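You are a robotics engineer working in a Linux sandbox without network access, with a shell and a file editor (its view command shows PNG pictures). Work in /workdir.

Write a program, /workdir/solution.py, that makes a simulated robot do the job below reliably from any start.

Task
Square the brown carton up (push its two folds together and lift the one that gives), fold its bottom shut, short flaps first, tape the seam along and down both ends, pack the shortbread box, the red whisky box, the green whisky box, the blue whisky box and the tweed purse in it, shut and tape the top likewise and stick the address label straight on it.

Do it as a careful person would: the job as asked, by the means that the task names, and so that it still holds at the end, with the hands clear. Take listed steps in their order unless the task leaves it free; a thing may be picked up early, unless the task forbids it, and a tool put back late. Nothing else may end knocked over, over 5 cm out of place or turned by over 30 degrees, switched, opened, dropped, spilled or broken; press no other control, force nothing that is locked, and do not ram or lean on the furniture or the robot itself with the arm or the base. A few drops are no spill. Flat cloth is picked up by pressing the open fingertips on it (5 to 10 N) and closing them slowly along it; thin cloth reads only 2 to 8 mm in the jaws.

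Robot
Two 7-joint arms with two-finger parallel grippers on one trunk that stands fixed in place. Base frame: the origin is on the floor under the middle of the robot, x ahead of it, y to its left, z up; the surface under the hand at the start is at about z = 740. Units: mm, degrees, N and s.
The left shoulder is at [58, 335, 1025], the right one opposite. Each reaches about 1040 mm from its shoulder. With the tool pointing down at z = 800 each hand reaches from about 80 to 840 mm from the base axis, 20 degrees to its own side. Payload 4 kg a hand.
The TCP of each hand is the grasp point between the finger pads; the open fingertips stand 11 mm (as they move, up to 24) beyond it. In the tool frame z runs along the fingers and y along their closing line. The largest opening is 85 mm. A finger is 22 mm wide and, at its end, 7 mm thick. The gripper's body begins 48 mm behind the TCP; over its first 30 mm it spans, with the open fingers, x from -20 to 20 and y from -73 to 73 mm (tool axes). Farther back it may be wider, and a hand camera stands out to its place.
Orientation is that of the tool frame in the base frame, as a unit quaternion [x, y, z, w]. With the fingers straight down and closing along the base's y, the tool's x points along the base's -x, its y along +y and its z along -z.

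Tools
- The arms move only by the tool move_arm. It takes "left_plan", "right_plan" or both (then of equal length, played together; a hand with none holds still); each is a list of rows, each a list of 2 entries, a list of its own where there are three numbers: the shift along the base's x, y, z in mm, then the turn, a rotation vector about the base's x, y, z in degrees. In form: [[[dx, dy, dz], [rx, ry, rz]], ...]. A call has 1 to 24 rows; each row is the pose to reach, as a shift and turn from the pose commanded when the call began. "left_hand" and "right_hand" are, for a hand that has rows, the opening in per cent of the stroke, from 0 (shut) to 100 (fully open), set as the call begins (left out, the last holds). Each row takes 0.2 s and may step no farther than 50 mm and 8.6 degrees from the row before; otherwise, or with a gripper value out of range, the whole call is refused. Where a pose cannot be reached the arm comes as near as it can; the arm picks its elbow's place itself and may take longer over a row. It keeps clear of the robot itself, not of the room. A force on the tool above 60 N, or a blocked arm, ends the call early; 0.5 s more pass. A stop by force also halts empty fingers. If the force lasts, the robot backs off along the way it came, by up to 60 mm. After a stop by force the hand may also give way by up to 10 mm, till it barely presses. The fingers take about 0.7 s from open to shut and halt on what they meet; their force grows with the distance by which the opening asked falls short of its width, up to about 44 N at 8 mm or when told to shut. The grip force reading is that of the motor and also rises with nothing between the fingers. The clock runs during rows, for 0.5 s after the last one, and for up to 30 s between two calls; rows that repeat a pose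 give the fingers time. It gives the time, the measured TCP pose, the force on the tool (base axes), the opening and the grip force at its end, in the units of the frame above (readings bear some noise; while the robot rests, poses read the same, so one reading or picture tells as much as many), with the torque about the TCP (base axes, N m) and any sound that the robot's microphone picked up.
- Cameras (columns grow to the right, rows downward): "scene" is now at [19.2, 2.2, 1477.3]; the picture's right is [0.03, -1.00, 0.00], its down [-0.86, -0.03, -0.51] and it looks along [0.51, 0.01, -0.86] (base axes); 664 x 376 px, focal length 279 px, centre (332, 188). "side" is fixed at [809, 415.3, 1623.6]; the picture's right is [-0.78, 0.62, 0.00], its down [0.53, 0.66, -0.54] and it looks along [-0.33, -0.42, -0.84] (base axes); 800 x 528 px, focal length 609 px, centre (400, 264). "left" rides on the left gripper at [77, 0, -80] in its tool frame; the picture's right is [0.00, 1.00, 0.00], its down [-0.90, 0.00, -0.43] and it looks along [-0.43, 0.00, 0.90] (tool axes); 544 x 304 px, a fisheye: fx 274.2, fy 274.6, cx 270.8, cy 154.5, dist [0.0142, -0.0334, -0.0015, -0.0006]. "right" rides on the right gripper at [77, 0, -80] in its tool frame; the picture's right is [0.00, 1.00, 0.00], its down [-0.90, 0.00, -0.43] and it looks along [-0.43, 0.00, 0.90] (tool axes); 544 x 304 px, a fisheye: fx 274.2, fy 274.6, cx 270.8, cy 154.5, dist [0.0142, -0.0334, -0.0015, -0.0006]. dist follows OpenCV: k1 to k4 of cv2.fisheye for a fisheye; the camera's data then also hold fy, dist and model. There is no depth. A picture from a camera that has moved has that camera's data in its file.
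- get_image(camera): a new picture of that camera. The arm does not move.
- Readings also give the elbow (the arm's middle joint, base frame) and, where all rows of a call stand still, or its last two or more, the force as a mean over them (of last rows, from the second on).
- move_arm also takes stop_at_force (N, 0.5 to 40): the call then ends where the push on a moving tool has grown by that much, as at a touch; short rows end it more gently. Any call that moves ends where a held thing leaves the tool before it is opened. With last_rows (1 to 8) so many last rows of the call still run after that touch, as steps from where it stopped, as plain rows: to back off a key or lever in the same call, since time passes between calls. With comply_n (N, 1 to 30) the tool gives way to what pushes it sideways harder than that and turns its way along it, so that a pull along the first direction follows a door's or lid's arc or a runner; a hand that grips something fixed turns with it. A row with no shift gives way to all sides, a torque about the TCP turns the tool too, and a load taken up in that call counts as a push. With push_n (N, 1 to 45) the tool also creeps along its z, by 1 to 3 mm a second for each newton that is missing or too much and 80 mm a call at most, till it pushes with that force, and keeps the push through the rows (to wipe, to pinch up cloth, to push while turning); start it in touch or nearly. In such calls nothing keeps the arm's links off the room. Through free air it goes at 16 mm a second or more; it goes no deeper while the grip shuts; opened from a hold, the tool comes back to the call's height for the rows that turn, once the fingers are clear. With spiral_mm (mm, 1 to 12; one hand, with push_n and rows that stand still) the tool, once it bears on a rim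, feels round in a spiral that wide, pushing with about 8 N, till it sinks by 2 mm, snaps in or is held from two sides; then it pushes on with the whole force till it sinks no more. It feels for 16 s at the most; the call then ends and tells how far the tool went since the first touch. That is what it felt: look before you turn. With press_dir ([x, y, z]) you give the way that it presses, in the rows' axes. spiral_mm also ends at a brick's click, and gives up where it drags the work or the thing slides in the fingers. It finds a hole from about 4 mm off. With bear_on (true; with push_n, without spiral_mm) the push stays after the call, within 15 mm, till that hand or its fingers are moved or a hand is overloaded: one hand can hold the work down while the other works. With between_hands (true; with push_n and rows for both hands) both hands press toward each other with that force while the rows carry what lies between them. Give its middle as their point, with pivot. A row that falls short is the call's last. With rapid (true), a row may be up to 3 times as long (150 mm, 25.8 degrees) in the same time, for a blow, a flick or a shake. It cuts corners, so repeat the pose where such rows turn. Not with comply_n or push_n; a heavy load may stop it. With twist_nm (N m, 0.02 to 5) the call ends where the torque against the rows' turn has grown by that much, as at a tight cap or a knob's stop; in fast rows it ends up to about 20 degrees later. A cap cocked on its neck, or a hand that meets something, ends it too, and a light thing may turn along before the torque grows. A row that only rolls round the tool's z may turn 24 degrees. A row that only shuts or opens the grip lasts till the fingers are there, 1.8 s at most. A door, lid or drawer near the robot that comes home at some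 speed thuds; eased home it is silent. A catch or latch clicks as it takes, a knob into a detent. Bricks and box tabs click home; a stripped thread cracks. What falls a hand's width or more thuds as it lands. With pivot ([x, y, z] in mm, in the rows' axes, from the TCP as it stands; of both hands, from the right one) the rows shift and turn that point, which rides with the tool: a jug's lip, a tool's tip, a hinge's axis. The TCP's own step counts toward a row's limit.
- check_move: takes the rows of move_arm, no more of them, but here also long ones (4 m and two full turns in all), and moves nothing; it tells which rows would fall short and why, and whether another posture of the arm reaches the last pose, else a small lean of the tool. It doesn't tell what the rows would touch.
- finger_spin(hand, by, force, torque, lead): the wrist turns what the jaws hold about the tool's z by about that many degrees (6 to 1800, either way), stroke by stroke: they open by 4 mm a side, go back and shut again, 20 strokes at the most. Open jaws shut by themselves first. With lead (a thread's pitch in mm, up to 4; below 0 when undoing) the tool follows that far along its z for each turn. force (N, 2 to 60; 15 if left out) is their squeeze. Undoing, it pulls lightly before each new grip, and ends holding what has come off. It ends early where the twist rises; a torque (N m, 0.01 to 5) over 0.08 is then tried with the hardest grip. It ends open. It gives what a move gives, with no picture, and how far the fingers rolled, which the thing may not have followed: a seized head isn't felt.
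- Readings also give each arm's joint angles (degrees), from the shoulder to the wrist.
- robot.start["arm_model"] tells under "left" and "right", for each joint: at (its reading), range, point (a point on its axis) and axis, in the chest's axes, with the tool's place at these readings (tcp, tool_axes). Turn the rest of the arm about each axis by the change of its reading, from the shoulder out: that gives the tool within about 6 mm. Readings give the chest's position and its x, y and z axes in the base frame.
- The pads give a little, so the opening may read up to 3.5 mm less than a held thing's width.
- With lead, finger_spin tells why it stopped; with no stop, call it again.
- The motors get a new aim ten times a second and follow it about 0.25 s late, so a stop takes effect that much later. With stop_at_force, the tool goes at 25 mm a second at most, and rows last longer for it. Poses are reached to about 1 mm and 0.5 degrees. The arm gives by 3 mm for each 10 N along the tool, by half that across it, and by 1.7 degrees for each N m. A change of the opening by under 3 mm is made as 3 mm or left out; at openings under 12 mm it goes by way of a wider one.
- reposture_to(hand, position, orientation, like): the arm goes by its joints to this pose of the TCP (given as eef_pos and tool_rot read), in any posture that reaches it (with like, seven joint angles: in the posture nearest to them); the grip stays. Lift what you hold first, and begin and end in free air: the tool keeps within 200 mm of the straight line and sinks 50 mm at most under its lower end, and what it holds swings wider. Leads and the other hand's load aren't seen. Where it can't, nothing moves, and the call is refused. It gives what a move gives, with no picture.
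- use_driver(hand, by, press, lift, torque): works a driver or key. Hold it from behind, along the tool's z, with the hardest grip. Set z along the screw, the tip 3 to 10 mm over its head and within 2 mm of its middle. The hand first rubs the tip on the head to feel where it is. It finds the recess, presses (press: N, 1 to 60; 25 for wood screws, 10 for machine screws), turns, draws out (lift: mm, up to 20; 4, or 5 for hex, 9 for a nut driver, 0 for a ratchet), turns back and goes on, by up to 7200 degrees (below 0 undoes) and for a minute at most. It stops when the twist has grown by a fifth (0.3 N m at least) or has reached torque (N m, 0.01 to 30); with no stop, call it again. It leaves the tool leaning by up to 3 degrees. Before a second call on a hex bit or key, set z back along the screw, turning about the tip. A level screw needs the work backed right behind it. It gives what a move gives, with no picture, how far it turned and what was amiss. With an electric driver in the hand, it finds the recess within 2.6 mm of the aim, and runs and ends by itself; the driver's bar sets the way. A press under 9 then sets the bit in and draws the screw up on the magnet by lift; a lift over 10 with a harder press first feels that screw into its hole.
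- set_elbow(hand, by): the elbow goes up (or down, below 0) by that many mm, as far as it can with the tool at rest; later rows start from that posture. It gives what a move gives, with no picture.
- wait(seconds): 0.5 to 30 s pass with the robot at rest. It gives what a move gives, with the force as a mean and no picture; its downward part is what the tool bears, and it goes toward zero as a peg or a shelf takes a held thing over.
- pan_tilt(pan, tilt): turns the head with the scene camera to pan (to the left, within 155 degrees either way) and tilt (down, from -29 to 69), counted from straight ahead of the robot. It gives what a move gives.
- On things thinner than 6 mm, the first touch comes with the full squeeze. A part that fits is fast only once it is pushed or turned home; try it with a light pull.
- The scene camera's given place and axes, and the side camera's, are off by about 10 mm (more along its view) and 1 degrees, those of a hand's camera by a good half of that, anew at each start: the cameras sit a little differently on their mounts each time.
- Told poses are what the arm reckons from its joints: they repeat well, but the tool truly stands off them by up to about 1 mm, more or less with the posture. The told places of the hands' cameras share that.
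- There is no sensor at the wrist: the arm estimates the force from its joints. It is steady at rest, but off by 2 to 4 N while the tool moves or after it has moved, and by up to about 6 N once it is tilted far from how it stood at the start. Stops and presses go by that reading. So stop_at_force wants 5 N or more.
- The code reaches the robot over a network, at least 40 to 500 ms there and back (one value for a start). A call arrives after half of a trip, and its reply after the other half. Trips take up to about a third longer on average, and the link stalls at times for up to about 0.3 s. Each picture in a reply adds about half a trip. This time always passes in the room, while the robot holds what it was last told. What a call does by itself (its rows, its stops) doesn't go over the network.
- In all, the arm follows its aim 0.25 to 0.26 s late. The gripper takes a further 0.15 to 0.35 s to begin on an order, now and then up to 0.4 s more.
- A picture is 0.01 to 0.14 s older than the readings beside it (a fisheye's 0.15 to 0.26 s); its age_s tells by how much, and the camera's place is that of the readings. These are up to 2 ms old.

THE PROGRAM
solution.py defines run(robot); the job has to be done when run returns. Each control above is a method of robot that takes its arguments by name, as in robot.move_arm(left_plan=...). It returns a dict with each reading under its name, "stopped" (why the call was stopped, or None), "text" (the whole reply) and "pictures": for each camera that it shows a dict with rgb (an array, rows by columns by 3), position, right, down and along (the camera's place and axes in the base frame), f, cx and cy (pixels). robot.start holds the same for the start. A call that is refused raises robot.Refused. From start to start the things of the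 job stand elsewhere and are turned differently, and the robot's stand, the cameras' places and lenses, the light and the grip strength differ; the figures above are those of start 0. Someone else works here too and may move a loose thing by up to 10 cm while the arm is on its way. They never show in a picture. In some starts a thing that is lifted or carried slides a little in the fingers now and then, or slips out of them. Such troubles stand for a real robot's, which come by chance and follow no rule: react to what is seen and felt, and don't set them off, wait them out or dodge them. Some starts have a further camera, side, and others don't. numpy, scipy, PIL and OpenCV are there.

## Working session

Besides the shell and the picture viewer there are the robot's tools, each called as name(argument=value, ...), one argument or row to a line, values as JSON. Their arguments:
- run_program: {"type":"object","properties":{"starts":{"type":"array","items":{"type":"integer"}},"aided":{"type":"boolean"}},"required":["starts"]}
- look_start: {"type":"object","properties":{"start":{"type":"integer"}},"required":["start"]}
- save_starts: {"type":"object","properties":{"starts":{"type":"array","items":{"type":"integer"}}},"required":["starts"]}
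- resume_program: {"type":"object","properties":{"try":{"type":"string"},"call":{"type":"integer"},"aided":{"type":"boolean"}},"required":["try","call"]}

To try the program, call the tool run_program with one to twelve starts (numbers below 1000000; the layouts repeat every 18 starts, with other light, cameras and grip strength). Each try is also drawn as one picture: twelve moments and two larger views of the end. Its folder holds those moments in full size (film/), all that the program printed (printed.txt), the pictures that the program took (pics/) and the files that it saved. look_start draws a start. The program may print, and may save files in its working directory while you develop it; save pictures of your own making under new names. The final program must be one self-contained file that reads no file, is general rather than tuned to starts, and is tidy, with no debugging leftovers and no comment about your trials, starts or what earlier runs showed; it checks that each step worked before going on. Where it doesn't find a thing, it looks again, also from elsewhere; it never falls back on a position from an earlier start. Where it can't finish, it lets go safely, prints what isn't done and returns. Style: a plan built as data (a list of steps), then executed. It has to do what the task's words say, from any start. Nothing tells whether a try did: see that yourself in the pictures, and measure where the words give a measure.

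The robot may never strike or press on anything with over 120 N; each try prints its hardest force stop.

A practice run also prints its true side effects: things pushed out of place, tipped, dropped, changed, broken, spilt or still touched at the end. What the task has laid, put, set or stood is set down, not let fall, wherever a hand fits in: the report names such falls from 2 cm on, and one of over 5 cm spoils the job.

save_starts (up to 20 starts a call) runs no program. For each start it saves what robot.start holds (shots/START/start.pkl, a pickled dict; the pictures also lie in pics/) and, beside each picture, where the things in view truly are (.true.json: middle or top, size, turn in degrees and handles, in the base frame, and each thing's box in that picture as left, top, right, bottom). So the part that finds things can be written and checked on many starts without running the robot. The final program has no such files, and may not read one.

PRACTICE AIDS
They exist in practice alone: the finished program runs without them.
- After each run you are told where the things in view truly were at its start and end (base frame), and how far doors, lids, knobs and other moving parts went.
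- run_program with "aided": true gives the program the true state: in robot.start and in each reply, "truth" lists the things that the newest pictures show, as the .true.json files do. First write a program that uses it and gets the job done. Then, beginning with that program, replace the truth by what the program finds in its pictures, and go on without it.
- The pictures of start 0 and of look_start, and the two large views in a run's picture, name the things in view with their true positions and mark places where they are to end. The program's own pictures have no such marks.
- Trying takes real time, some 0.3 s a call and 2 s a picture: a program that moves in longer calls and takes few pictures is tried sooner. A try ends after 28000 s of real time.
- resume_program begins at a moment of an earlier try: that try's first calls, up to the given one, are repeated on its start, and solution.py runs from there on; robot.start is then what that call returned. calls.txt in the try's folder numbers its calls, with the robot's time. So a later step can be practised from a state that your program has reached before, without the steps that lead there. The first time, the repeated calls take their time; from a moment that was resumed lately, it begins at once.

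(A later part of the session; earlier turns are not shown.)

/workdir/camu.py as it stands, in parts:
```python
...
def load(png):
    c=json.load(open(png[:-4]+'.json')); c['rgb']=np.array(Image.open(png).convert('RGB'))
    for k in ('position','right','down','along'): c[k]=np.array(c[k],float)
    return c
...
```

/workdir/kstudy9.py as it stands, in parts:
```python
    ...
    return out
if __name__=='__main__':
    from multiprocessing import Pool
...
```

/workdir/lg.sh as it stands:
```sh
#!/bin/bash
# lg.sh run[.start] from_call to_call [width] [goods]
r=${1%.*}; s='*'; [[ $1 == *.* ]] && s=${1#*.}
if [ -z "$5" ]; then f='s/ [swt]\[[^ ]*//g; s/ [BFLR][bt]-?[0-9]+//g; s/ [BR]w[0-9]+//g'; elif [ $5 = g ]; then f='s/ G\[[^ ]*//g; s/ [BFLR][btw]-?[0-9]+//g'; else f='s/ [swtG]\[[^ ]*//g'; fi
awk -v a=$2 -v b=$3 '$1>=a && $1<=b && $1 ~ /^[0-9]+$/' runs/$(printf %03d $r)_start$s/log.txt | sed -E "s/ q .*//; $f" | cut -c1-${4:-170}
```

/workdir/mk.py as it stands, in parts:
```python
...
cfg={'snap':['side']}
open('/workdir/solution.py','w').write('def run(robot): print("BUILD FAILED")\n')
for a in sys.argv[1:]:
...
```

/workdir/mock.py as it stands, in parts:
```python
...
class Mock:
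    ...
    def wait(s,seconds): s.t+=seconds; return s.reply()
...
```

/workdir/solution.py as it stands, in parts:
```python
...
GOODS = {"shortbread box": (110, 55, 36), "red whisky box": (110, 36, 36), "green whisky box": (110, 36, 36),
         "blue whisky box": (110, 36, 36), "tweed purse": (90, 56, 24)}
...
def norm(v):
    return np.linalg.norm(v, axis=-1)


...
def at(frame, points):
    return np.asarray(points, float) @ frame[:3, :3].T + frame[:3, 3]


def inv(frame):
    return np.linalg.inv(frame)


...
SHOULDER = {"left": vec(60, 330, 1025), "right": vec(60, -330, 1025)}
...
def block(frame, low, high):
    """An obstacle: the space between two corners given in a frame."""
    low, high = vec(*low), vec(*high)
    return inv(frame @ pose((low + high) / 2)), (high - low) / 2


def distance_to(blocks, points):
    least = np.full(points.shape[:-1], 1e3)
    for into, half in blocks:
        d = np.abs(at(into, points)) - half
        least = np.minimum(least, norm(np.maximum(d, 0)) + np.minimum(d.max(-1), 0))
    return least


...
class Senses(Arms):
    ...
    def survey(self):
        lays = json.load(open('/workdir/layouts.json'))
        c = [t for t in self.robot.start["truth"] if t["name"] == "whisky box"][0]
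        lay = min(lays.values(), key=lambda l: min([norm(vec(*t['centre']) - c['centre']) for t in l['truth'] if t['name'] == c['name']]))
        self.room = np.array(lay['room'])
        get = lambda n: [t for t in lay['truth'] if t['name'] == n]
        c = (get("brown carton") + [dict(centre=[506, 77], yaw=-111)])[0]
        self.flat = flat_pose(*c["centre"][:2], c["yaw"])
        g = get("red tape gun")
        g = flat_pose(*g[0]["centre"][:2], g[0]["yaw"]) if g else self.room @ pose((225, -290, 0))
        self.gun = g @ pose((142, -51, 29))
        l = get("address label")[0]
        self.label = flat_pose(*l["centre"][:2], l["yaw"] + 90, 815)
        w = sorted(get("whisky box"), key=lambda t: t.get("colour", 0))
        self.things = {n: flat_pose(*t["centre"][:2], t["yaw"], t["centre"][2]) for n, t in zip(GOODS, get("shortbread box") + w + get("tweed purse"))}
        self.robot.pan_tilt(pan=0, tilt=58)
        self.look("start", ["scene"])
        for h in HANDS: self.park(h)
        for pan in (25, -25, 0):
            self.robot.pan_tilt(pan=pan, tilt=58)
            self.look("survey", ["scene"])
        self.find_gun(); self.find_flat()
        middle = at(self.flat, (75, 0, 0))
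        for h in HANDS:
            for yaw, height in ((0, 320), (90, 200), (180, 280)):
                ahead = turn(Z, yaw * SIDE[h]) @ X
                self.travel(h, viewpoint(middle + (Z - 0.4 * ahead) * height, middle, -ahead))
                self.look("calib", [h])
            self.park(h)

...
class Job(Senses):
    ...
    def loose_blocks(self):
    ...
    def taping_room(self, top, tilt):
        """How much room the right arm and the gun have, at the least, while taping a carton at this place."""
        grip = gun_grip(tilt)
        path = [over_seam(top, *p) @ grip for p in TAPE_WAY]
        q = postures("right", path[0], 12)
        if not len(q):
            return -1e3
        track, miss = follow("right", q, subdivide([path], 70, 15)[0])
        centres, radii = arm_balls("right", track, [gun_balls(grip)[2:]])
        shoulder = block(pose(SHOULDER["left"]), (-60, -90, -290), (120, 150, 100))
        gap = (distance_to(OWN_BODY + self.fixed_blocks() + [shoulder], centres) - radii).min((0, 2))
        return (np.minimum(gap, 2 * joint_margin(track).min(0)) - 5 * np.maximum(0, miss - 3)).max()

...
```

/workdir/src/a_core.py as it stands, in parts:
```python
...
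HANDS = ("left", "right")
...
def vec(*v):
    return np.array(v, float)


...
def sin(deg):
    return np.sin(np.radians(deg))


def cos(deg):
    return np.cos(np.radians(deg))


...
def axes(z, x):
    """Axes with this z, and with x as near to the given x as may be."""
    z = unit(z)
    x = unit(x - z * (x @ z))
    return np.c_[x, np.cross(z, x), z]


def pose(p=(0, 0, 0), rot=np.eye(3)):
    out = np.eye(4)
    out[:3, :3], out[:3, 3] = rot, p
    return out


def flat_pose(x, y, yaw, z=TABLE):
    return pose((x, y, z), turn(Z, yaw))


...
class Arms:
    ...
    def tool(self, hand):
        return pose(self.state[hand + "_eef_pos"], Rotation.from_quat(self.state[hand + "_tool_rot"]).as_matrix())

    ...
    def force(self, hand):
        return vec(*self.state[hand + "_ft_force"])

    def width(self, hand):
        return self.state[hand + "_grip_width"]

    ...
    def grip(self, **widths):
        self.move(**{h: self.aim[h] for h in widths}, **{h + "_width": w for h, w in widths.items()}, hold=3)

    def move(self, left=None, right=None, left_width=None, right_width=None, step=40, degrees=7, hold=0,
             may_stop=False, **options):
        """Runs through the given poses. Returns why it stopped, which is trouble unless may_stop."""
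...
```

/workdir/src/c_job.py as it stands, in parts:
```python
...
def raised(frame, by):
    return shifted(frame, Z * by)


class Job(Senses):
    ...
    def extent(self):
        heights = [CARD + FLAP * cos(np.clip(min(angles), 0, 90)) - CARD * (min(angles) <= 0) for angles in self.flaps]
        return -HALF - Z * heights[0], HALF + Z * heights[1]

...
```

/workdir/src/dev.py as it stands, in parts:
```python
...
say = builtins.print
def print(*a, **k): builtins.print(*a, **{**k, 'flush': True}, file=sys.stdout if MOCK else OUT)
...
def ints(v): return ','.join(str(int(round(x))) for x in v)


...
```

```bash
cd /workdir && echo 3; ./lg.sh 55.3 508 540 135; echo 22;  ./lg.sh 55.22 541 570 135
```

```text
3
509 l464,14,861 F0,-2,17 w71 r835,-4,928 F0,2,-1 w22 C[537,-65,792]y178t90 G[815,3,879]y178t91 
510 l464,14,861 F0,-2,17 w71 r826,-4,927 F-1,1,-2 w22 C[537,-65,792]y178t90 G[806,3,878]y178t91 
511 l464,14,861 F0,-2,18 w71 r814,-4,930 F1,2,-1 w22 C[537,-65,792]y178t90 G[795,2,880]y178t90 
512 l464,14,860 F-1,-2,18 w72 r812,-5,931 F5,1,-1 w22 C[537,-65,792]y178t90 G[793,2,881]y178t90 ['heard: rip']
513 l464,14,860 F-1,-2,18 w72 r811,-5,931 F6,2,0 w22 C[537,-65,792]y178t90 G[793,1,880]y178t90 
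514 l464,14,861 F0,-2,17 w71 r771,-2,1020 F-1,1,-1 w22 C[537,-65,792]y178t90 G[764,4,967]y178t90 ['heard: rip']
515 l464,14,861 F0,-2,17 w72 r729,-1,1043 F0,1,-1 w22 C[537,-65,792]y178t90 G[733,5,989]y179t90 
516 l464,14,860 F0,-2,17 w71 r729,0,1033 F1,1,9 w22 C[537,-65,792]y178t90 G[734,5,980]y179t90 ['heard: rip']
517 l464,14,860 F0,-2,17 w71 r614,4,1042 F0,0,9 w22 C[537,-65,792]y178t90 G[625,9,990]y178t90 ['heard: rip, rip, rip']
518 l464,14,860 F0,-2,17 w71 r585,4,1044 F0,1,9 w22 C[537,-65,792]y178t90 G[598,9,993]y-175t89 ['heard: rip']
519 l464,16,881 F0,-3,-1 w70 r585,4,1044 F0,1,0 w22 C[537,-65,792]y178t90 G[598,9,993]y-176t89 ['stopped in row 2 (left hand): the held
520 l464,14,889 F0,-2,-2 w70 r585,4,1044 F0,1,0 w22 C[537,-65,792]y178t90 G[598,9,993]y-175t89 
521 l543,80,874 F0,-3,2 w0 r585,4,1044 F0,2,-1 w22 C[537,-65,792]y178t90 G[598,9,993]y-175t89 Lw89 
522 l542,81,866 F-4,1,18 w0 r585,4,1044 F0,2,-1 w22 C[537,-65,792]y178t90 G[598,9,993]y-175t89 Lw89 
523 l542,81,866 F-4,1,18 w0 r468,9,1050 F1,2,9 w22 C[537,-65,792]y178t90 G[491,14,1003]y-3t90 Lw89 ['heard: rip, rip, rip, rip']
524 l542,81,866 F-4,1,18 w0 r402,10,1048 F0,1,9 w22 C[537,-65,792]y178t90 G[434,14,1007]y-5t89 Lw89 ['heard: rip']
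525 l542,81,866 F-4,1,18 w0 r314,13,1020 F0,2,-1 w22 C[537,-65,792]y178t90 G[357,17,991]y-4t89 Lw89 
526 l542,80,866 F-4,1,18 w0 r274,15,977 F-2,1,-1 w22 C[537,-65,792]y178t90 G[323,19,961]y-3t90 Lw89 
527 l542,80,866 F-3,1,18 w0 r283,15,977 F-5,1,-1 w22 C[537,-65,792]y178t90 G[333,18,960]y-3t90 Lw89 
528 l543,80,866 F-2,-1,18 w0 r287,14,977 F-7,3,-1 w22 C[538,-66,792]y178t90 G[336,18,959]y-3t90 Lw89 ['heard: rip']
529 l543,80,866 F-2,-1,18 w0 r290,15,977 F-8,2,-2 w22 C[538,-66,792]y178t90 G[338,18,958]y-3t90 Lw89 
530 l543,80,866 F-2,-1,18 w0 r292,15,977 F-7,2,-2 w23 C[538,-66,792]y178t90 G[340,18,957]y-3t89 Lw89 
531 l543,80,866 F-2,-1,18 w0 r294,15,977 F-8,2,-1 w23 C[538,-66,792]y178t90 G[342,18,956]y-2t89 Lw89 ['heard: rip']
532 l543,80,866 F-2,-1,18 w0 r297,14,977 F-8,1,0 w24 C[538,-66,792]y178t90 G[345,18,955]y-2t89 Lw89 
22
542 l353,158,860 F-1,-1,17 w72 r719,206,927 F2,0,-4 w22 C[417,244,792]y8t90 G[700,207,880]y-172t90 Lw90 
543 l353,158,860 F-2,0,17 w72 r709,203,927 F2,1,-3 w22 C[417,244,792]y8t90 G[690,205,880]y-172t90 Lw90 
544 l353,158,860 F-2,0,17 w72 r700,201,928 F6,1,-4 w22 C[417,244,792]y8t90 G[682,203,881]y-172t90 Lw90 
545 l353,158,860 F-2,0,17 w72 r699,200,929 F9,2,-4 w22 C[417,244,792]y8t90 G[681,202,882]y-172t90 Lw90 ['heard: rip']
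546 l353,158,860 F-2,0,17 w72 r657,196,1017 F3,1,-4 w22 C[417,244,792]y8t90 G[651,199,968]y-171t90 Lw90 ['heard: rip']
547 l353,158,860 F-2,0,17 w72 r617,191,1038 F2,-1,-4 w22 C[417,244,792]y8t90 G[621,195,988]y-171t90 Lw90 
548 l353,158,860 F-2,0,17 w72 r620,190,1026 F8,1,8 w22 C[416,244,792]y8t90 G[625,195,976]y-172t90 Lw90 ['heard: rip']
549 l353,158,860 F-2,0,17 w72 r510,173,1043 F14,1,7 w33 C[416,244,792]y8t90 G[543,182,1002]y21t97 Lw90 
550 l352,158,860 F-3,0,18 w73 r464,173,1034 F2,1,-4 w22 C[415,244,792]y8t90 G[469,194,982]y125t111 Lw90 ['heard: snap']
551 l352,159,882 F0,-1,0 w70 r465,172,1034 F2,1,-3 w22 C[415,244,792]y8t90 G[469,194,983]y124t111 Lw90 ['stopped in row 2 (left hand): 
552 l352,158,889 F0,0,0 w70 r465,172,1034 F3,1,-3 w22 C[415,244,792]y8t90 G[469,194,983]y124t111 Lw90 
553 l414,235,874 F-10,-1,1 w0 r472,171,1041 F14,0,6 w25 C[415,244,792]y8t90 G[488,194,993]y92t113 Lw90 
554 l414,235,866 F-14,0,18 w0 r472,171,1041 F14,2,5 w25 C[415,244,792]y8t90 G[488,194,993]y92t114 Lw90 
555 l413,235,866 F-17,0,20 w0 r364,153,1036 F18,6,8 w38 C[415,244,792]y8t90 G[414,176,1010]y36t116 Lw90 
556 l412,234,866 F-20,2,18 w0 r303,146,1036 F26,6,8 w49 C[415,244,792]y8t90 G[367,168,1024]y26t110 Lw90 
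557 l415,235,866 F-12,-4,16 w0 r238,143,1010 F8,-1,9 w49 C[416,245,792]y8t90 G[306,161,1022]y20t104 Lw90 ['stopped in row 21 (right han
```

```bash
cd /workdir && echo 19; ./lg.sh 55.19 503 525 135; echo 29;  ./lg.sh 55.29 228 252 135
```

```text
19
504 l342,111,860 F1,1,17 w73 r710,151,928 F3,0,-6 w22 C[407,197,792]y7t90 G[689,154,880]y-174t90 Lw89 
505 l342,111,860 F1,2,17 w73 r700,150,929 F4,0,-6 w22 C[407,197,792]y7t90 G[679,153,881]y-173t90 Lw89 
506 l342,111,860 F1,2,17 w73 r692,149,930 F7,0,-7 w22 C[407,197,792]y7t90 G[672,151,881]y-173t90 Lw89 ['heard: rip']
507 l342,111,860 F1,2,17 w73 r690,148,930 F11,1,-7 w22 C[407,197,792]y7t90 G[671,150,881]y-174t90 Lw89 
508 l342,111,860 F1,2,17 w73 r650,144,1019 F6,-2,-6 w22 C[407,197,792]y7t90 G[642,148,966]y-174t90 Lw89 ['heard: rip']
509 l342,111,860 F1,1,17 w73 r609,140,1040 F4,0,-7 w22 C[407,197,792]y7t90 G[613,145,987]y-173t90 Lw89 
510 l342,111,860 F1,2,17 w73 r612,139,1028 F8,0,8 w22 C[407,197,792]y7t90 G[617,144,976]y-175t90 Lw89 ['heard: rip']
511 l341,111,860 F-1,2,17 w73 r506,125,1047 F20,0,8 w32 C[406,197,792]y7t90 G[538,135,1002]y25t99 Lw89 
512 l340,111,859 F-3,1,17 w73 r454,125,1032 F4,-1,-6 w22 C[405,197,792]y7t90 G[457,155,978]y119t116 Lw89 ['heard: snap']
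513 l340,113,882 F0,0,-2 w70 r454,125,1032 F4,-1,-6 w22 C[405,197,792]y7t90 G[457,155,978]y119t116 Lw89 ['stopped in row 2 (left hand):
514 l341,111,889 F1,0,0 w70 r454,125,1032 F4,-1,-6 w22 C[405,197,792]y7t90 G[457,155,978]y119t116 Lw89 
515 l405,191,875 F-8,4,3 w0 r460,122,1029 F10,-3,-9 w25 C[413,176,792]y4t90 G[475,150,974]y97t114 Lw89 
516 l406,187,865 F-7,-2,16 w0 r459,124,1026 F11,2,-16 w26 C[413,176,792]y4t90 G[474,152,972]y95t114 Lw89 
517 l404,190,863 F-15,5,21 w0 r393,106,1003 F15,-3,-6 w29 C[413,176,792]y3t90 G[441,135,963]y44t122 Lw89 ['stopped in row 24 (right han
29
229 l366,-22,933 F2,2,17 w73 r716,114,1004 F0,2,-5 w22 C[407,78,866]y-158t90 G[691,110,951]y-158t91 
230 l366,-22,933 F2,2,17 w73 r706,110,1004 F1,1,-8 w22 C[407,78,866]y-158t90 G[682,106,951]y-158t91 
231 l366,-22,933 F1,2,17 w73 r698,106,1006 F3,3,-8 w22 C[407,77,867]y-158t90 G[673,102,952]y-158t90 
232 l364,-23,934 F0,1,18 w73 r694,104,1005 F6,4,-6 w22 C[406,77,867]y-158t90 G[671,100,951]y-159t90 ['heard: rip']
233 l364,-23,934 F-1,1,17 w73 r694,103,1005 F8,5,-7 w22 C[405,77,868]y-158t90 G[670,100,952]y-159t90 
234 l366,-22,933 F1,1,17 w73 r654,89,1096 F1,2,-6 w22 C[407,77,866]y-158t90 G[643,90,1038]y-159t90 ['heard: rip']
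235 l366,-22,933 F1,1,17 w73 r615,73,1118 F0,1,-8 w22 C[407,77,866]y-158t90 G[616,79,1060]y-160t90 
236 l366,-22,933 F1,1,17 w73 r618,73,1110 F6,5,8 w22 C[407,77,866]y-158t90 G[619,80,1051]y-161t91 ['heard: rip']
237 l360,-24,933 F-8,2,19 w74 r517,29,1127 F17,2,8 w31 C[396,79,866]y-156t90 G[546,47,1077]y38t98 
238 l365,-26,926 F-1,-2,15 w76 r474,22,1114 F-2,3,-6 w22 C[364,82,865]y-146t90 G[469,48,1056]y142t110 ['heard: snap']
239 l365,-20,942 F0,0,-1 w71 r474,22,1114 F-2,3,-6 w22 C[367,81,866]y-147t90 G[469,48,1056]y142t110 ['stopped in row 2 (left hand): the
240 l365,-21,961 F1,0,0 w70 r474,22,1114 F-2,3,-6 w22 C[367,81,866]y-147t90 G[469,48,1056]y142t110 
241 l414,69,959 F-16,6,25 w0 r480,20,1124 F15,-2,9 w26 C[370,75,866]y-147t90 G[490,48,1068]y105t110 Lw88 
242 l415,69,959 F-14,6,21 w0 r480,19,1124 F13,-3,10 w27 C[370,76,866]y-147t90 G[491,48,1069]y104t110 Lw88 
243 l414,67,941 F-13,-4,8 w0 r380,-24,1109 F17,9,4 w36 C[369,75,866]y-147t90 G[424,11,1071]y46t115 Lw88 
244 l408,66,942 F-22,-4,8 w0 r313,-50,1105 F26,9,5 w50 C[364,74,866]y-147t90 G[376,-15,1085]y33t117 Lw88 
245 l421,71,942 F0,2,10 w0 r211,-86,1079 F0,3,4 w32 C[373,79,866]y-148t90 G[264,-45,1055]y36t104 Lw88 
246 l421,71,942 F0,2,9 w0 r185,-100,1030 F0,2,4 w31 C[373,78,866]y-148t90 G[244,-61,1026]y32t105 Lw88 
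247 l421,71,942 F0,1,9 w0 r196,-96,1032 F-3,0,1 w31 C[373,78,866]y-148t90 G[255,-57,1027]y32t104 Lw88 
248 l421,71,942 F0,1,10 w0 r200,-95,1032 F-3,1,1 w31 C[373,78,866]y-148t90 G[258,-56,1027]y33t104 Lw88 
249 l421,71,942 F0,1,10 w0 r203,-93,1032 F-4,0,2 w31 C[373,78,866]y-148t90 G[262,-54,1027]y33t104 Lw88 
250 l421,71,942 F0,1,10 w0 r207,-92,1032 F-5,0,2 w31 C[373,78,866]y-148t90 G[265,-53,1027]y33t104 Lw88 
251 l421,71,942 F0,2,10 w0 r209,-91,1033 F-3,0,2 w30 C[373,78,866]y-148t90 G[267,-52,1027]y33t104 Lw88 
252 l421,71,942 F0,1,9 w0 r213,-89,1033 F-3,0,2 w30 C[373,78,866]y-148t90 G[271,-50,1027]y33t104 Lw88 
```

```bash
cd /workdir && for s in 26 32 25; do echo "--- $s"; cat runs/055_start$s/out.txt | grep -v '^wall' | sed 's/ from call//; s/ t=[0-9.]*//; s/== //' | tr '\n' ' ' | cut -c1-1000; echo; done; a=$(grep -o 'pack1 from call [0-9]*' runs/055_start26/out.txt | awk '{print $4}'); ./lg.sh 55.26 $((a+12)) $((a+50)) 230 g | sed -E 's/ t\[[^ ]*//; s/ w\[(474|642)[^ ]*//g; s/ C\[[^ ]*//'
```

```text
--- 26
survey 0 square 38 the flat has moved; bottomup 94 short1 113 lengthwise 129 place (135, -55, 20, 36) 24 [8, 20, 27, 36] long1 169 carton off 8,4 -1; gun1 183 carton off 2,-9 -1; gun off 29,-10 -6; the gun has moved; ready1 214 held gun [ 2.  -1.9  0.6] tape1 237 [-126.4  -49.5] [-6.3  1.4 -3.2] 22.0 back1 264 check1 271 onside 274 carton off -2,6 3; upright 292 spread 313 pack1 329 carton off -1,-9 0; pack2 353 carton off -17,-10 13; the carton has moved; pack3 398 carton off -28,-8 -1; pack4 421 pack5 445 shut2 467 

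--- 32
survey 0 square 37 flat off 3,-9 12; the flat has moved; bottomup 93 short1 113 lengthwise 129 place (135, -30, 12, 36) 21 [8, 20, 27, 36] carton off -4,-3 -2; long1 166 gun1 180 carton off -3,10 0; gun off 34,23 3; the gun has moved;  

--- 25
survey 0 square 34 bottomup 80 short1 100 lengthwise 117 place (135, 90, 12, 36) 24 [8, 20, 27, 36] long1 156 gun1 170 carton off 1,-10 -1; ready1 190 held gun [-4.8 -3.6  2.5] tape1 210 [-123.7  -49.1] [-6.2 -0.3 -2.6] 22.5 back1 238 check1 246 onside 249 upright 267 spread 286 pack1 301 pack2 327 pack3 351 green whisky box off 10,9 3; pack4 374 pack5 398 shut2 421 place2 446 place (135, 90, 12, 27) 22 [8, 20, 27, 36] gun2 466 ready2 487 held gun [-10.6  -4.4   2. ] tape2 507 [-122.8  -50.2] [-2.3 -0.9 -3.9] 22.5 back2 532 check2 539 place3 542 label 561 stick 574 

344 l330,400,1080 F-1,-2,-1 w0 r702,-26,776 F-1,0,2 w78 s[706,-25,758]y-172t0 w[370,222,758]y82t0 
345 l330,400,1080 F-1,-2,-1 w0 r702,-26,776 F0,2,3 w54 s[706,-26,758]y-172t0 w[370,222,758]y82t0 
346 l330,400,1080 F0,-2,-1 w0 r421,-27,976 F1,0,-1 w54 s[421,-23,958]y-90t0 w[370,222,758]y82t0 
350 l330,400,1080 F-1,-2,-2 w0 r421,-27,807 F-1,-1,0 w54 s[421,-23,789]y-90t0 w[370,222,758]y82t0 
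351 l330,400,1080 F-2,-2,-2 w0 r421,-26,783 F-1,0,2 w54 s[421,-23,765]y-90t0 w[370,222,758]y82t0 ['stopped in row 11 (right hand): the force on the
352 l330,400,1080 F-2,-2,-2 w0 r421,-26,783 F0,0,2 w64 s[421,-23,765]y-90t0 w[370,222,758]y82t0 
353 l330,400,1080 F-2,-2,-2 w0 r422,-27,978 F-1,1,1 w64 s[421,-23,765]y-90t0 w[370,222,758]y82t0 
360 l330,400,1080 F-2,-2,0 w0 r330,-400,1080 F-3,-1,0 w64 s[421,-23,765]y-90t0 w[370,222,758]y82t0 
361 l330,400,1080 F-2,-2,0 w59 r330,-400,1080 F-3,-1,0 w64 s[421,-23,765]y-90t0 w[370,222,758]y82t0 
362 l684,281,1174 F0,3,-1 w59 r330,-400,1080 F-1,0,1 w64 s[421,-23,765]y-90t0 w[370,222,758]y82t0 
363 l574,107,1025 F-1,0,0 w59 r330,-400,1080 F-1,-1,2 w64 s[421,-23,765]y-90t0 w[370,222,758]y82t0 
364 l370,222,859 F0,-2,-1 w59 r330,-400,1080 F-1,-1,2 w64 s[408,-21,765]y-77t6 w[370,222,758]y82t0 
368 l369,222,780 F-2,-2,-1 w59 r330,-400,1080 F0,0,2 w64 s[408,-21,765]y-77t6 w[370,222,758]y82t0 
369 l370,222,780 F-2,0,0 w36 r330,-400,1080 F0,0,2 w64 s[408,-21,765]y-77t6 w[371,221,758]y82t0 
370 l446,65,979 F-1,0,-2 w36 r330,-400,1080 F0,0,1 w64 s[408,-21,765]y-77t6 w[445,66,958]y-28t0 
371 l488,-23,979 F-1,1,-1 w36 r330,-400,1080 F-1,0,1 w64 s[408,-21,765]y-77t6 w[489,-22,958]y-90t0 
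```

```bash
cd /workdir && tail -22 runs/055_start25/log.txt | sed -E 's/ [swtGC]\[[^ ]*//g; s/ [BFLR][btw]-?[0-9]+//g' | cut -c1-420; echo; sed -n '/== lengthwise/,$p' runs/055_start32/log.txt | grep -v '^[0-9]' | cut -c1-200 | tr '\n' ' '
```

```text
566 l610,194,849 F-2,0,1 w85 r546,-406,989 F-2,-1,5 w24  q -13,66,-48,54,20,85,114 2,24,-21,112,70,61,-64
567 l610,194,849 F-2,0,1 w85 r684,-336,891 F-1,-1,4 w24  q -13,66,-48,54,20,85,114 17,61,-12,110,121,88,-77
571 l610,194,849 F-2,0,1 w85 r686,-340,821 F-2,-1,5 w24  q -13,65,-48,54,20,85,114 17,71,-10,106,124,91,-82
572 l610,194,849 F-2,0,1 w85 r722,-366,817 F-2,-2,3 w24  q -13,66,-48,54,20,85,114 14,72,-8,102,128,86,-80
573 l610,194,849 F-2,0,1 w85 r723,-366,820 F-3,0,8 w1  q -13,66,-48,54,20,85,114 14,72,-8,102,128,86,-80
574 l610,194,849 F-2,0,1 w85 r722,-366,896 F0,-1,4 w0  q -13,66,-48,54,20,85,114 13,61,-9,106,126,82,-74
== stick 574
  easiest 0:[180] 10000:[0]
  easiest 1:[1] 2:[-1]
578 l610,194,849 F-2,0,1 w36 r722,-366,896 F0,-1,4 w0  q -13,66,-48,54,20,85,114 13,61,-9,106,126,82,-74
  rate left 1
579 l666,251,887 F-2,0,-1 w36 r722,-366,896 F-1,-1,6 w0  q -22,63,-54,54,22,79,117 13,61,-9,106,126,82,-74
580 l409,168,962 F-2,0,1 w36 r722,-366,896 F-1,0,6 w0  q -40,42,-96,116,51,61,152 13,61,-9,106,126,82,-74
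  rate right 0
581 l409,168,962 F-1,0,1 w36 r401,-599,1045 F-4,0,4 w0  q -40,42,-96,116,51,61,152 -10,14,4,103,40,67,-39
582 l409,168,962 F-1,0,1 w36 r665,-180,1087 F1,-1,4 w0  q -40,42,-96,116,51,61,152 3,15,-12,108,68,3,14
583 l409,168,962 F0,0,0 w36 r512,19,958 F2,1,0 w0  q -40,42,-96,116,51,61,152 -6,65,-25,77,123,-82,44
587 l409,168,962 F0,0,0 w36 r511,19,897 F0,-1,-1 w0  q -40,42,-96,116,51,61,152 -6,71,-24,75,124,-81,49
588 l408,168,962 F0,0,0 w36 r512,19,890 F-3,-2,24 w0  q -40,42,-96,116,51,61,152 -5,70,-23,76,124,-79,49
589 l466,105,877 F-1,0,1 w36 r512,19,890 F-4,-3,24 w0  q -20,50,-76,111,64,54,144 -5,70,-23,76,124,-79,49
590 l467,102,872 F-1,0,10 w37 r512,19,889 F-4,0,24 w0  q -19,50,-75,111,65,52,143 -5,70,-22,76,124,-79,49
591 l466,104,870 F-1,1,12 w37 r512,20,892 F-2,-2,26 w12  q -19,50,-74,112,66,52,143 -6,70,-24,76,124,-79,49

== lengthwise 129   rate right 0   rate right 6   rate right 50   rate right 87   easiest 0:[80,15] 1:[65,-15] 2:[80,0] 3:[65,0] 3:[80,-15] 12:[65,15]   easiest 0:[80,-15] 0:[80,0] 4:[80,15] 6:[65,-15] 18:[65,0] 29:[65,15]   rate left 0   rate left 0   rate right 0   easiest 4:[80,15] 13:[80,0] 20:[80,-15] 80:[65,15] 128:[65,0] 145:[65,-15]   easiest 0:[80,15] 1:[65,15] 4:[80,0] 253:[65,0] 384:[80,-15] 12294:[65,-15]   rate left 4   rate left 4   rate right 0 == long1 166   easiest 0:[1,30,20,0] 0:[1,30,30,0] 3:[1,20,30,0] 3:[1,20,30,12] 12:[1,30,20,12] 12:[1,30,30,12] 29:[1,20,20,0] 47:[1,20,20,12]   rate left 0   rate left 0   rate right 0 == gun1 180   rate right 0   rate right 6   rate right 50   rate right 87   rate right 31   rate right 69   rate right 20   rate right 131   rate right 166   rate right 10000   rate right 10000 
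```

```bash
cd /workdir && cat > /tmp/g.py <<'E'
import pickle,glob,numpy as np
for d in ['054_start10']+['055_start%d'%s for s in (3,19,22,24,25,26,29)]:
    out=[]
    for f in sorted(glob.glob(f'runs/{d}/look_*.pkl')):
        L=pickle.load(open(f,'rb'))
        if L['tag'] in('gun gripped',): s=L['state']; t0=np.array(s['right_torque']); f0=np.array(s['right_ft_force']); out.append(f"w{s['right_grip_width']} g{s['right_gripper_force']}"); nxt=True; continue
        if 'nxt' in dir() and nxt: s=L['state']; out.append(f"dF{np.round(s['right_ft_force']-f0,1)} dT{np.round(s['right_torque']-t0,2)}"); nxt=False
    print(d,out)
E
python /tmp/g.py; ls runs/055_start24/pics | tail -30 | grep png | tr '\n' ' '
```

```text
054_start10 ['w22.1 g41.7', 'dF[-3.5  3.3 -5.3] dT[-0.31 -0.25  0.21]', 'w22.1 g41.3', 'dF[ 0.1 -0.6 -4. ] dT[-0.06  0.07 -0.03]']
055_start3 ['w22.0 g34.0', 'dF[ 0.8 -0.8 -4.1] dT[-0.05  0.35 -0.12]', 'w22.0 g33.9', 'dF[ 0.7 -0.4 -7.1] dT[-0.19  0.61 -0.22]']
055_start19 ['w22.0 g42.9', 'dF[ 0.9 -0.6 -7.7] dT[ 0.12  0.72 -0.11]', 'w22.0 g43.0', 'dF[ 0.2  0.9 -6.1] dT[ 0.17  0.16 -0.2 ]']
055_start22 ['w22.0 g39.5', 'dF[ 1.9  0.4 -5. ] dT[-0.28  0.72 -0.07]', 'w22.0 g39.6', 'dF[ 1.4  2.1 -3.7] dT[-0.39  0.34  0.12]']
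055_start24 ['w21.8 g21.2', 'dF[-1.4  2.5 -4.1] dT[-0.55  0.36  0.3 ]']
055_start25 ['w21.9 g31.0', 'dF[-0.9  1.1 -5.8] dT[-0.09  0.08 -0.13]', 'w21.9 g30.5', 'dF[ 1.1 -0.5 -4.8] dT[ 0.23  0.29 -0.19]']
055_start26 ['w22.0 g39.4', 'dF[ 0.3 -1.8 -5.2] dT[ 0.02  0.13 -0.35]']
055_start29 ['w21.9 g39.9', 'dF[ 1.3 -1.2 -4.8] dT[ 0.16  0.53 -0.26]']
227_right.png 229_scene.png 230_left.png 231_right.png 245_scene.png 246_left.png 247_right.png 250_scene.png 251_left.png 252_right.png 253_scene.png 254_left.png 255_right.png 257_side.png 258_scene.png 
```

```bash
cd /workdir && cat > /tmp/g.py <<'E'
import pickle,glob,numpy as np
for d in ['055_start%d'%s for s in (24,25,19)]:
    out=[]
    for f in sorted(glob.glob(f'runs/{d}/look_*.pkl'))[14:44]:
        L=pickle.load(open(f,'rb')); s=L['state']
        o=f"{s['left_grip_width']:.0f}:{s['left_gripper_force']:.0f}|{s['right_grip_width']:.0f}:{s['right_gripper_force']:.0f}"
        if not out or out[-1]!=o: out.append(o)
    print(d,' '.join(out))
E
python /tmp/g.py; python - <<'E'
import pickle,cv2,numpy as np
ims=[]
for f,c in (('055_start24/look_0193','right'),('055_start24/look_0202','right'),('055_start25/look_0210','right'),('055_start25/look_0210','left'),('054_start10/look_0203','right'),('054_start10/look_0203','left')):
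    L=pickle.load(open(f'/workdir/runs/{f}.pkl','rb')); i=cv2.imdecode(L['pics'][c]['rgb'],1)[...,::-1]; ims.append((255*(i/255.)**.7).astype('uint8'))
cv2.imwrite('/workdir/v/a.png',np.vstack([np.hstack(ims[k:k+2]) for k in (0,2,4)]))
E
```

```text
055_start24 0:17|0:17 34:0|34:0 34:0|40:0 34:0|39:0 85:0|85:0 0:16|0:16 85:0|85:0 0:17|0:16 0:16|0:16 0:17|42:0 0:17|22:21 0:17|22:22 70:0|22:21 75:7|22:21
055_start25 0:25|0:25 34:0|34:0 34:0|40:0 34:0|39:0 85:0|85:0 0:24|0:25 0:25|0:25 85:0|85:0 0:25|0:23 0:25|42:0 0:25|22:31 0:25|22:30 70:0|22:31 73:7|22:31 0:22|42:0 85:0|85:0 0:25|0:20 0:24|0:19
055_start19 34:0|40:0 85:0|85:0 0:33|0:35 0:33|0:34 85:0|85:0 0:35|0:34 0:35|42:0 0:35|22:43 70:0|22:43 72:8|22:43 0:35|42:0 85:0|85:0 0:34|0:32 0:35|0:32 77:0|0:32 54:11|0:32
```

View /workdir/v/a.png

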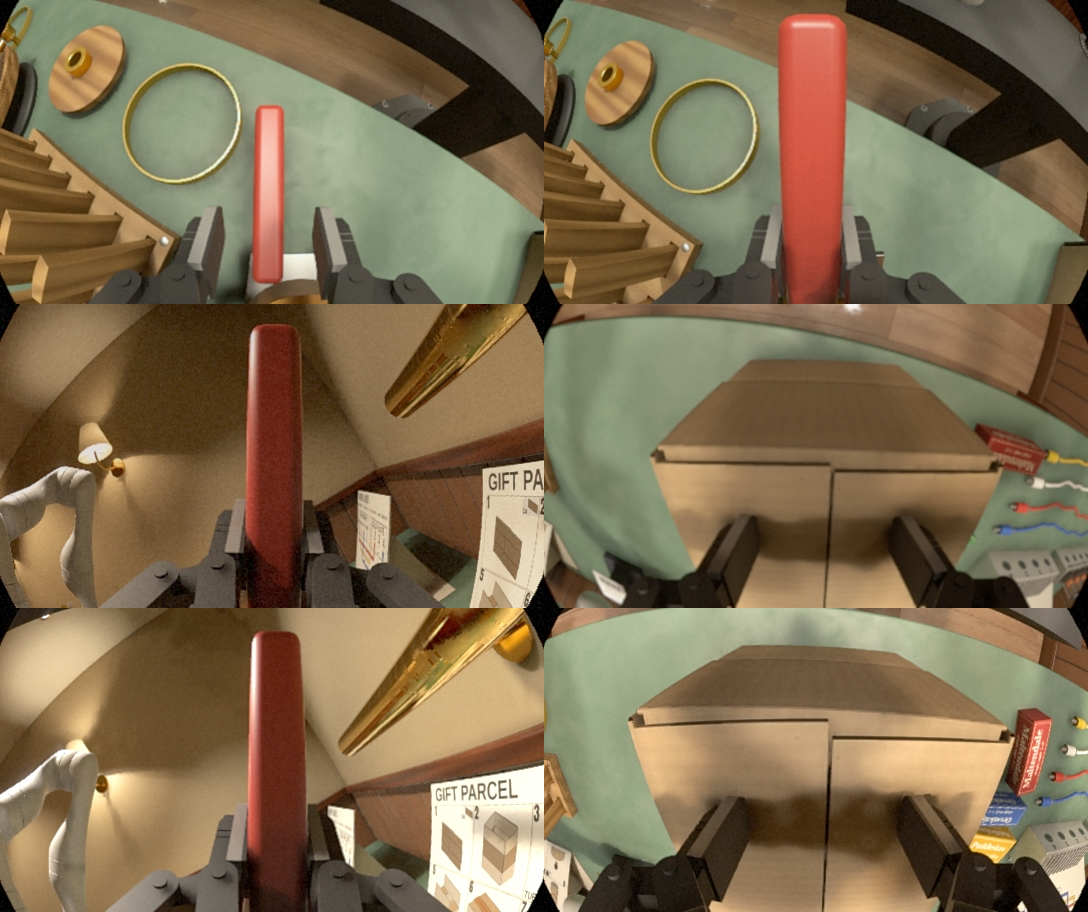

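```bash
cd /workdir
cat > pre.py <<'E'
def G():
    return [t for t in job.state['truth'] if 'gun' in t['name']][0]
def regun():
    c=G(); job.gun=flat_pose(*c["centre"][:2], c["yaw"]) @ pose((142, -51, 29))
job.aim={h:job.tool(h) for h in HANDS}
job.wait(0.5); regun()
for tilt,u,w in ((38,-197,4),(38,-197,-3),(38,-197,10),(38,-197,16),(38,-185,4),(38,-177,0),(20,-177,4),(20,-175,-3),(0,-172,-5),(0,-172,4),(45,-190,4),(45,-185,12)):
    grasp=job.gun@pose((u,34.5,w),axes(vec(-sin(tilt),0,-cos(tilt)),-X))
    job.move(right=grasp,step=10,may_stop=True); f=job.force('right')
    job.grip(right=0); gf=job.state['right_gripper_force']
    job.move(right=raised(grasp,110),step=15,may_stop=True)
    t1=G()['tilt']; job.wait(2)
    say(tilt,u,w,ints(f),gf,job.width('right'),t1,G()['tilt'])
    job.move(right=grasp,step=10,may_stop=True)
    job.grip(right=42); job.wait(0.5); regun()
E
python mk.py 55.24:gun1 stop=gun1 pre=/workdir/pre.py loud=0 snap=0 gun=1; grep -n "^19[0-6] " runs/055_start24/calls.txt
```

```text
resume 055_start24 168
190:190 419.7 s reposture_to
191:191 419.9 s get_image
192:192 420.3 s get_image
193:193 420.6 s get_image
194:194 422.5 s move_arm
195:195 424.6 s move_arm
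196:196 424.8 s get_image
```

resume_program(
  try="055_start24",
  call=194,
  aided=true,
)

```text
start 24: the program ran to its end; ended at 605 s after 86 calls; force stops 0; side effects: none; picture: runs/056_start24/film.png
truly, at the start (base frame, mm): brown carton middle [448.0, 8.0, 742.0], turned -90.0 degrees; shortbread box middle [636.0, 251.0, 758.0], turned 98.0 degrees; brown carton inside top [404.0, 8.0, 818.0], turned -90.0 degrees; whisky box middle [360.0, 249.0, 758.0], turned 66.0 degrees; whisky box middle [452.0, 199.0, 758.0], turned -78.0 degrees; whisky box middle [534.0, 253.0, 758.0], turned -87.0 degrees; tweed purse middle [789.0, 277.0, 752.0], turned 38.0 degrees; address label middle [749.0, -342.0, 815.0], turned -99.0 degrees; red connector middle [469.0, 361.0, 748.0], turned -180.0 degrees; white connector middle [419.0, 361.0, 748.0], turned -180.0 degrees; blue connector middle [519.0, 361.0, 748.0], turned -180.0 degrees; yellow connector middle [371.0, 361.0, 748.0], turned -180.0 degrees; brown carton back wall middle [447.0, -142.0, 751.0], turned to 178.0 degrees (shut 90.0, open 0.0); brown carton back top flap middle [536.0, -143.0, 751.0], turned to 0.0 degrees (shut 90.0, open 0.0); brown carton left wall middle [448.0, 43.0, 748.0], turned to 2.0 degrees (shut 90.0, open 0.0); brown carton back bottom flap middle [359.0, -142.0, 751.0], turned to 0.0 degrees (shut 90.0, open 0.0)
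truly, at the end (base frame, mm): brown carton middle [428.0, 97.0, 866.0], turned -170.0 degrees; shortbread box middle [636.0, 251.0, 758.0], turned 98.0 degrees; brown carton inside top [442.0, 22.0, 911.0], turned -170.0 degrees; whisky box middle [360.0, 249.0, 758.0], turned 66.0 degrees; whisky box middle [451.0, 220.0, 758.0], turned -87.0 degrees; whisky box middle [534.0, 253.0, 758.0], turned -87.0 degrees; tweed purse middle [789.0, 277.0, 752.0], turned 38.0 degrees; address label middle [749.0, -342.0, 815.0], turned -99.0 degrees; red tape gun middle [580.0, -290.0, 769.0], turned 28.0 degrees; brown carton front bottom flap middle [434.0, 68.0, 941.0], turned to 51.9 degrees (shut 90.0, open 0.0); oak stave middle [534.0, -468.0, 815.0], turned 0.0 degrees; brown carton back bottom flap middle [447.0, -26.0, 942.0], turned to 49.0 degrees (shut 90.0, open 0.0); oak stave middle [598.0, -468.0, 815.0], turned 0.0 degrees; brown carton left bottom flap middle [513.0, 36.0, 914.0], turned to 88.1 degrees (shut 90.0, open 0.0); brown carton right bottom flap middle [368.0, 8.0, 915.0], turned to 88.0 degrees (shut 90.0, open 0.0); oak stave middle [534.0, -505.0, 815.0], turned 0.0 degrees
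truly, parts that move: brown carton back wall turns from 90 (shut) to 0 (open) degrees: 178 at the start, 45 to 178 on the way, 91.4 at the end; brown carton back top flap turns from 90 (shut) to 0 (open) degrees: 0 at the start, -0.1 to 2.2 on the way, 1.4 at the end; brown carton left wall turns from 90 (shut) to 0 (open) degrees: 2 at the start, 2 to 135 on the way, 88.6 at the end; brown carton back bottom flap turns from 90 (shut) to 0 (open) degrees: 0 at the start, 0 to 84.5 on the way, 49 at the end; brown carton front top flap turns from 90 (shut) to 0 (open) degrees: 0 at the start, -0.5 to 1.6 on the way, 1 at the end; brown carton left top flap turns from 90 (shut) to 0 (open) degrees: 0 at the start, 0 to 0 on the way, 0 at the end; brown carton front bottom flap turns from 90 (shut) to 0 (open) degrees: 0 at the start, 0 to 88.8 on the way, 51.9 at the end; brown carton left bottom flap turns from 90 (shut) to 0 (open) degrees: 0 at the start, 0 to 144.8 on the way, 88.1 at the end
38 -197 4 0,-3,0 20.8 21.8 31 31
38 -197 -3 -2,-5,12 20.9 21.8 30 30
38 -197 10 4,0,-1 20.7 21.8 33 33
38 -197 16 1,0,-2 20.5 21.8 28 28
38 -185 4 -4,-4,13 20.7 21.8 25 24
38 -177 0 -6,-4,27 20.6 21.8 30 30
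20 -177 4 0,-1,1 21.0 21.8 5 37
20 -175 -3 0,-1,5 20.8 21.8 1 1
0 -172 -5 0,1,0 21.1 21.4 1 1
0 -172 4 0,2,-1 20.8 21.8 2 2
45 -190 4 -3,-3,18 20.5 21.8 22 22
45 -185 12 -6,-7,22 20.6 0.0 0 0
```

```bash
cd /workdir
cat > kstudy11.py <<'E'
import sys,json,os
os.chdir('/tmp')
G={}; exec(open('/workdir/solution.py').read(),G); globals().update(G); print=say
G['gun_grip']=lambda t: pose((-158-29*np.tan(np.radians(t))-11/cos(t),34.5,0),axes(vec(-sin(t),0,-cos(t)),-X))
LAY=json.load(open('/workdir/layouts.json'))
def mk(k):
    lay=LAY[str(k)]; s=Job.__new__(Job); s.in_hand=None; s.carton=None
    s.room=np.array(lay['room']); get=lambda n:[t for t in lay['truth'] if t['name']==n]
    g=get("red tape gun"); g=flat_pose(*g[0]["centre"][:2], g[0]["yaw"]) if g else s.room @ pose((225,-290,0)); s.gun=g@pose((142,-51,29))
    l=get("address label")[0]; s.label=flat_pose(*l["centre"][:2], l["yaw"] + 90, 815)
    w=sorted(get("whisky box"), key=lambda t: t.get("colour", 0))
    s.things={n: flat_pose(*t["centre"][:2], t["yaw"], t["centre"][2]) for n, t in zip(GOODS, get("shortbread box") + w + get("tweed purse"))}
    return s
if __name__=='__main__' or 1:
  for k in map(int,sys.argv[1:]):
    s=mk(k); height=179.5
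    corners=np.concatenate([at(inv(into), half * vec(*product((-1,0, 1), (-1,0, 1), [0]))) for into, half in s.loose_blocks()])
    def room(place):
        top=s.room@flat_pose(*place[:3],height)
        crowd=max(0,15-distance_to([block(top,(-113,-78,-300),(113,78,0))],corners).min())
        if crowd>15: return -500
        el=(norm(at(top,(-85,0,0))[:2]-SHOULDER['left'][:2])-265)/2
        return min(25,el,s.taping_room(top,place[3]))-crowd/2
    out=[]
    for t in (0,10,20,27):
        P=sorted(product((135,175,215),(-30,30,90,150),(-60,-40,-20,0,20,40),[t]),key=room)[-2:]
        p=max(((max(135,d+i),y+j,yaw+kk,t) for d,y,yaw,_ in P for i,j,kk in product((-20,0,20),(-25,0,25),(-8,0,8))),key=room)
        out.append(f'{p}:{room(p):.0f}'.replace(' ',''))
    print(k,ints(s.room[:2,3]),*out,flush=True)
E
export OMP_NUM_THREADS=1; (python kstudy11.py 0 1 2 3 4 5 6 7 8 & python kstudy11.py 9 10 11 12 13 14 15 16 17; wait) | sort -n
```

```text
0 258,-50 (235,55,-40,0):-4 (135,-55,20,10):3 (135,-55,20,20):11 (135,-55,20,27):16
1 252,9 (195,90,-20,0):-5 (195,90,-20,10):-4 (135,90,20,20):5 (135,-5,28,27):14
2 319,133 (215,-55,-60,0):14 (195,-55,-52,10):18 (135,5,8,20):25 (135,5,8,27):25
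3 369,-93 (215,55,-60,0):17 (235,30,-60,10):14 (195,65,-52,20):16 (135,65,8,27):25
4 274,127 (155,90,0,0):8 (155,65,0,10):13 (135,30,8,20):21 (135,30,8,27):25
5 260,32 (155,115,12,0):-15 (155,115,12,10):-2 (135,90,20,20):14 (155,90,12,27):20
6 310,-45 (235,55,-60,0):14 (235,30,-60,10):10 (155,55,12,20):20 (135,-55,12,27):25
7 310,-83 (235,55,-60,0):7 (155,5,12,10):2 (135,-55,20,20):23 (135,5,20,27):25
8 327,70 (195,65,-32,0):21 (215,115,-40,10):24 (195,90,-32,20):24 (135,-55,20,27):25
9 366,72 (175,-5,-48,0):21 (175,30,-48,10):22 (135,65,0,20):25 (135,5,8,27):25
10 201,93 (175,90,0,0):-10 (175,90,0,10):-3 (155,65,12,20):4 (155,55,8,27):9
11 292,62 (215,-55,-60,0):6 (155,90,8,10):13 (135,90,8,20):22 (135,-55,20,27):25
12 248,-79 (175,-55,8,0):-1 (155,-55,12,10):13 (135,-55,20,20):23 (135,5,20,27):25
13 259,18 (195,90,-20,0):-4 (235,65,-40,10):6 (135,-55,20,20):21 (135,-55,20,27):25
14 323,100 (215,-55,-60,0):24 (135,90,0,10):21 (135,55,0,20):25 (135,5,8,27):25
15 299,-13 (215,90,-40,0):16 (215,90,-40,10):15 (135,55,20,20):17 (135,55,20,27):25
16 284,98 (155,115,0,0):10 (135,90,8,10):15 (135,65,8,20):25 (135,5,8,27):25
17 251,65 (175,55,-20,0):-3 (155,90,8,10):4 (135,-55,20,20):19 (135,-55,20,27):25
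```

```bash
cd /workdir && cat > pre.py <<'E'
def G():
    return [t for t in job.state['truth'] if 'gun' in t['name']][0]
def regun():
    c=G(); job.gun=flat_pose(*c["centre"][:2], c["yaw"]) @ pose((142, -51, 29))
job.aim={h:job.tool(h) for h in HANDS}
job.wait(0.5); regun()
for tilt,du,w in ((27,0,-2),(27,0,3),(20,0,-2),(20,0,3),(20,-4,-2),(15,0,-3),(15,-4,-3),(10,0,-3),(10,-4,-3),(10,-8,-3),(10,0,3),(0,-4,-4),(0,-8,-4),(0,-14,-4)):
    u=-156-(29-w)*np.tan(np.radians(tilt))-11/cos(tilt)+du
    grasp=job.gun@pose((u,34.5,w),axes(vec(-sin(tilt),0,-cos(tilt)),-X))
    job.move(right=grasp,step=10,may_stop=True); f=job.force('right')
    job.grip(right=0); gf=job.state['right_gripper_force']
    job.move(right=raised(grasp,60),step=10,may_stop=True)
    t1=G()['tilt']; job.wait(2); t2=G()['tilt']; job.wait(4)
    say(tilt,round(u),w,ints(f),gf,job.width('right'),t1,t2,G()['tilt'])
    job.move(right=grasp,step=10,may_stop=True)
    job.grip(right=42); job.wait(0.5); regun()
E
```

```text
(no output)
```

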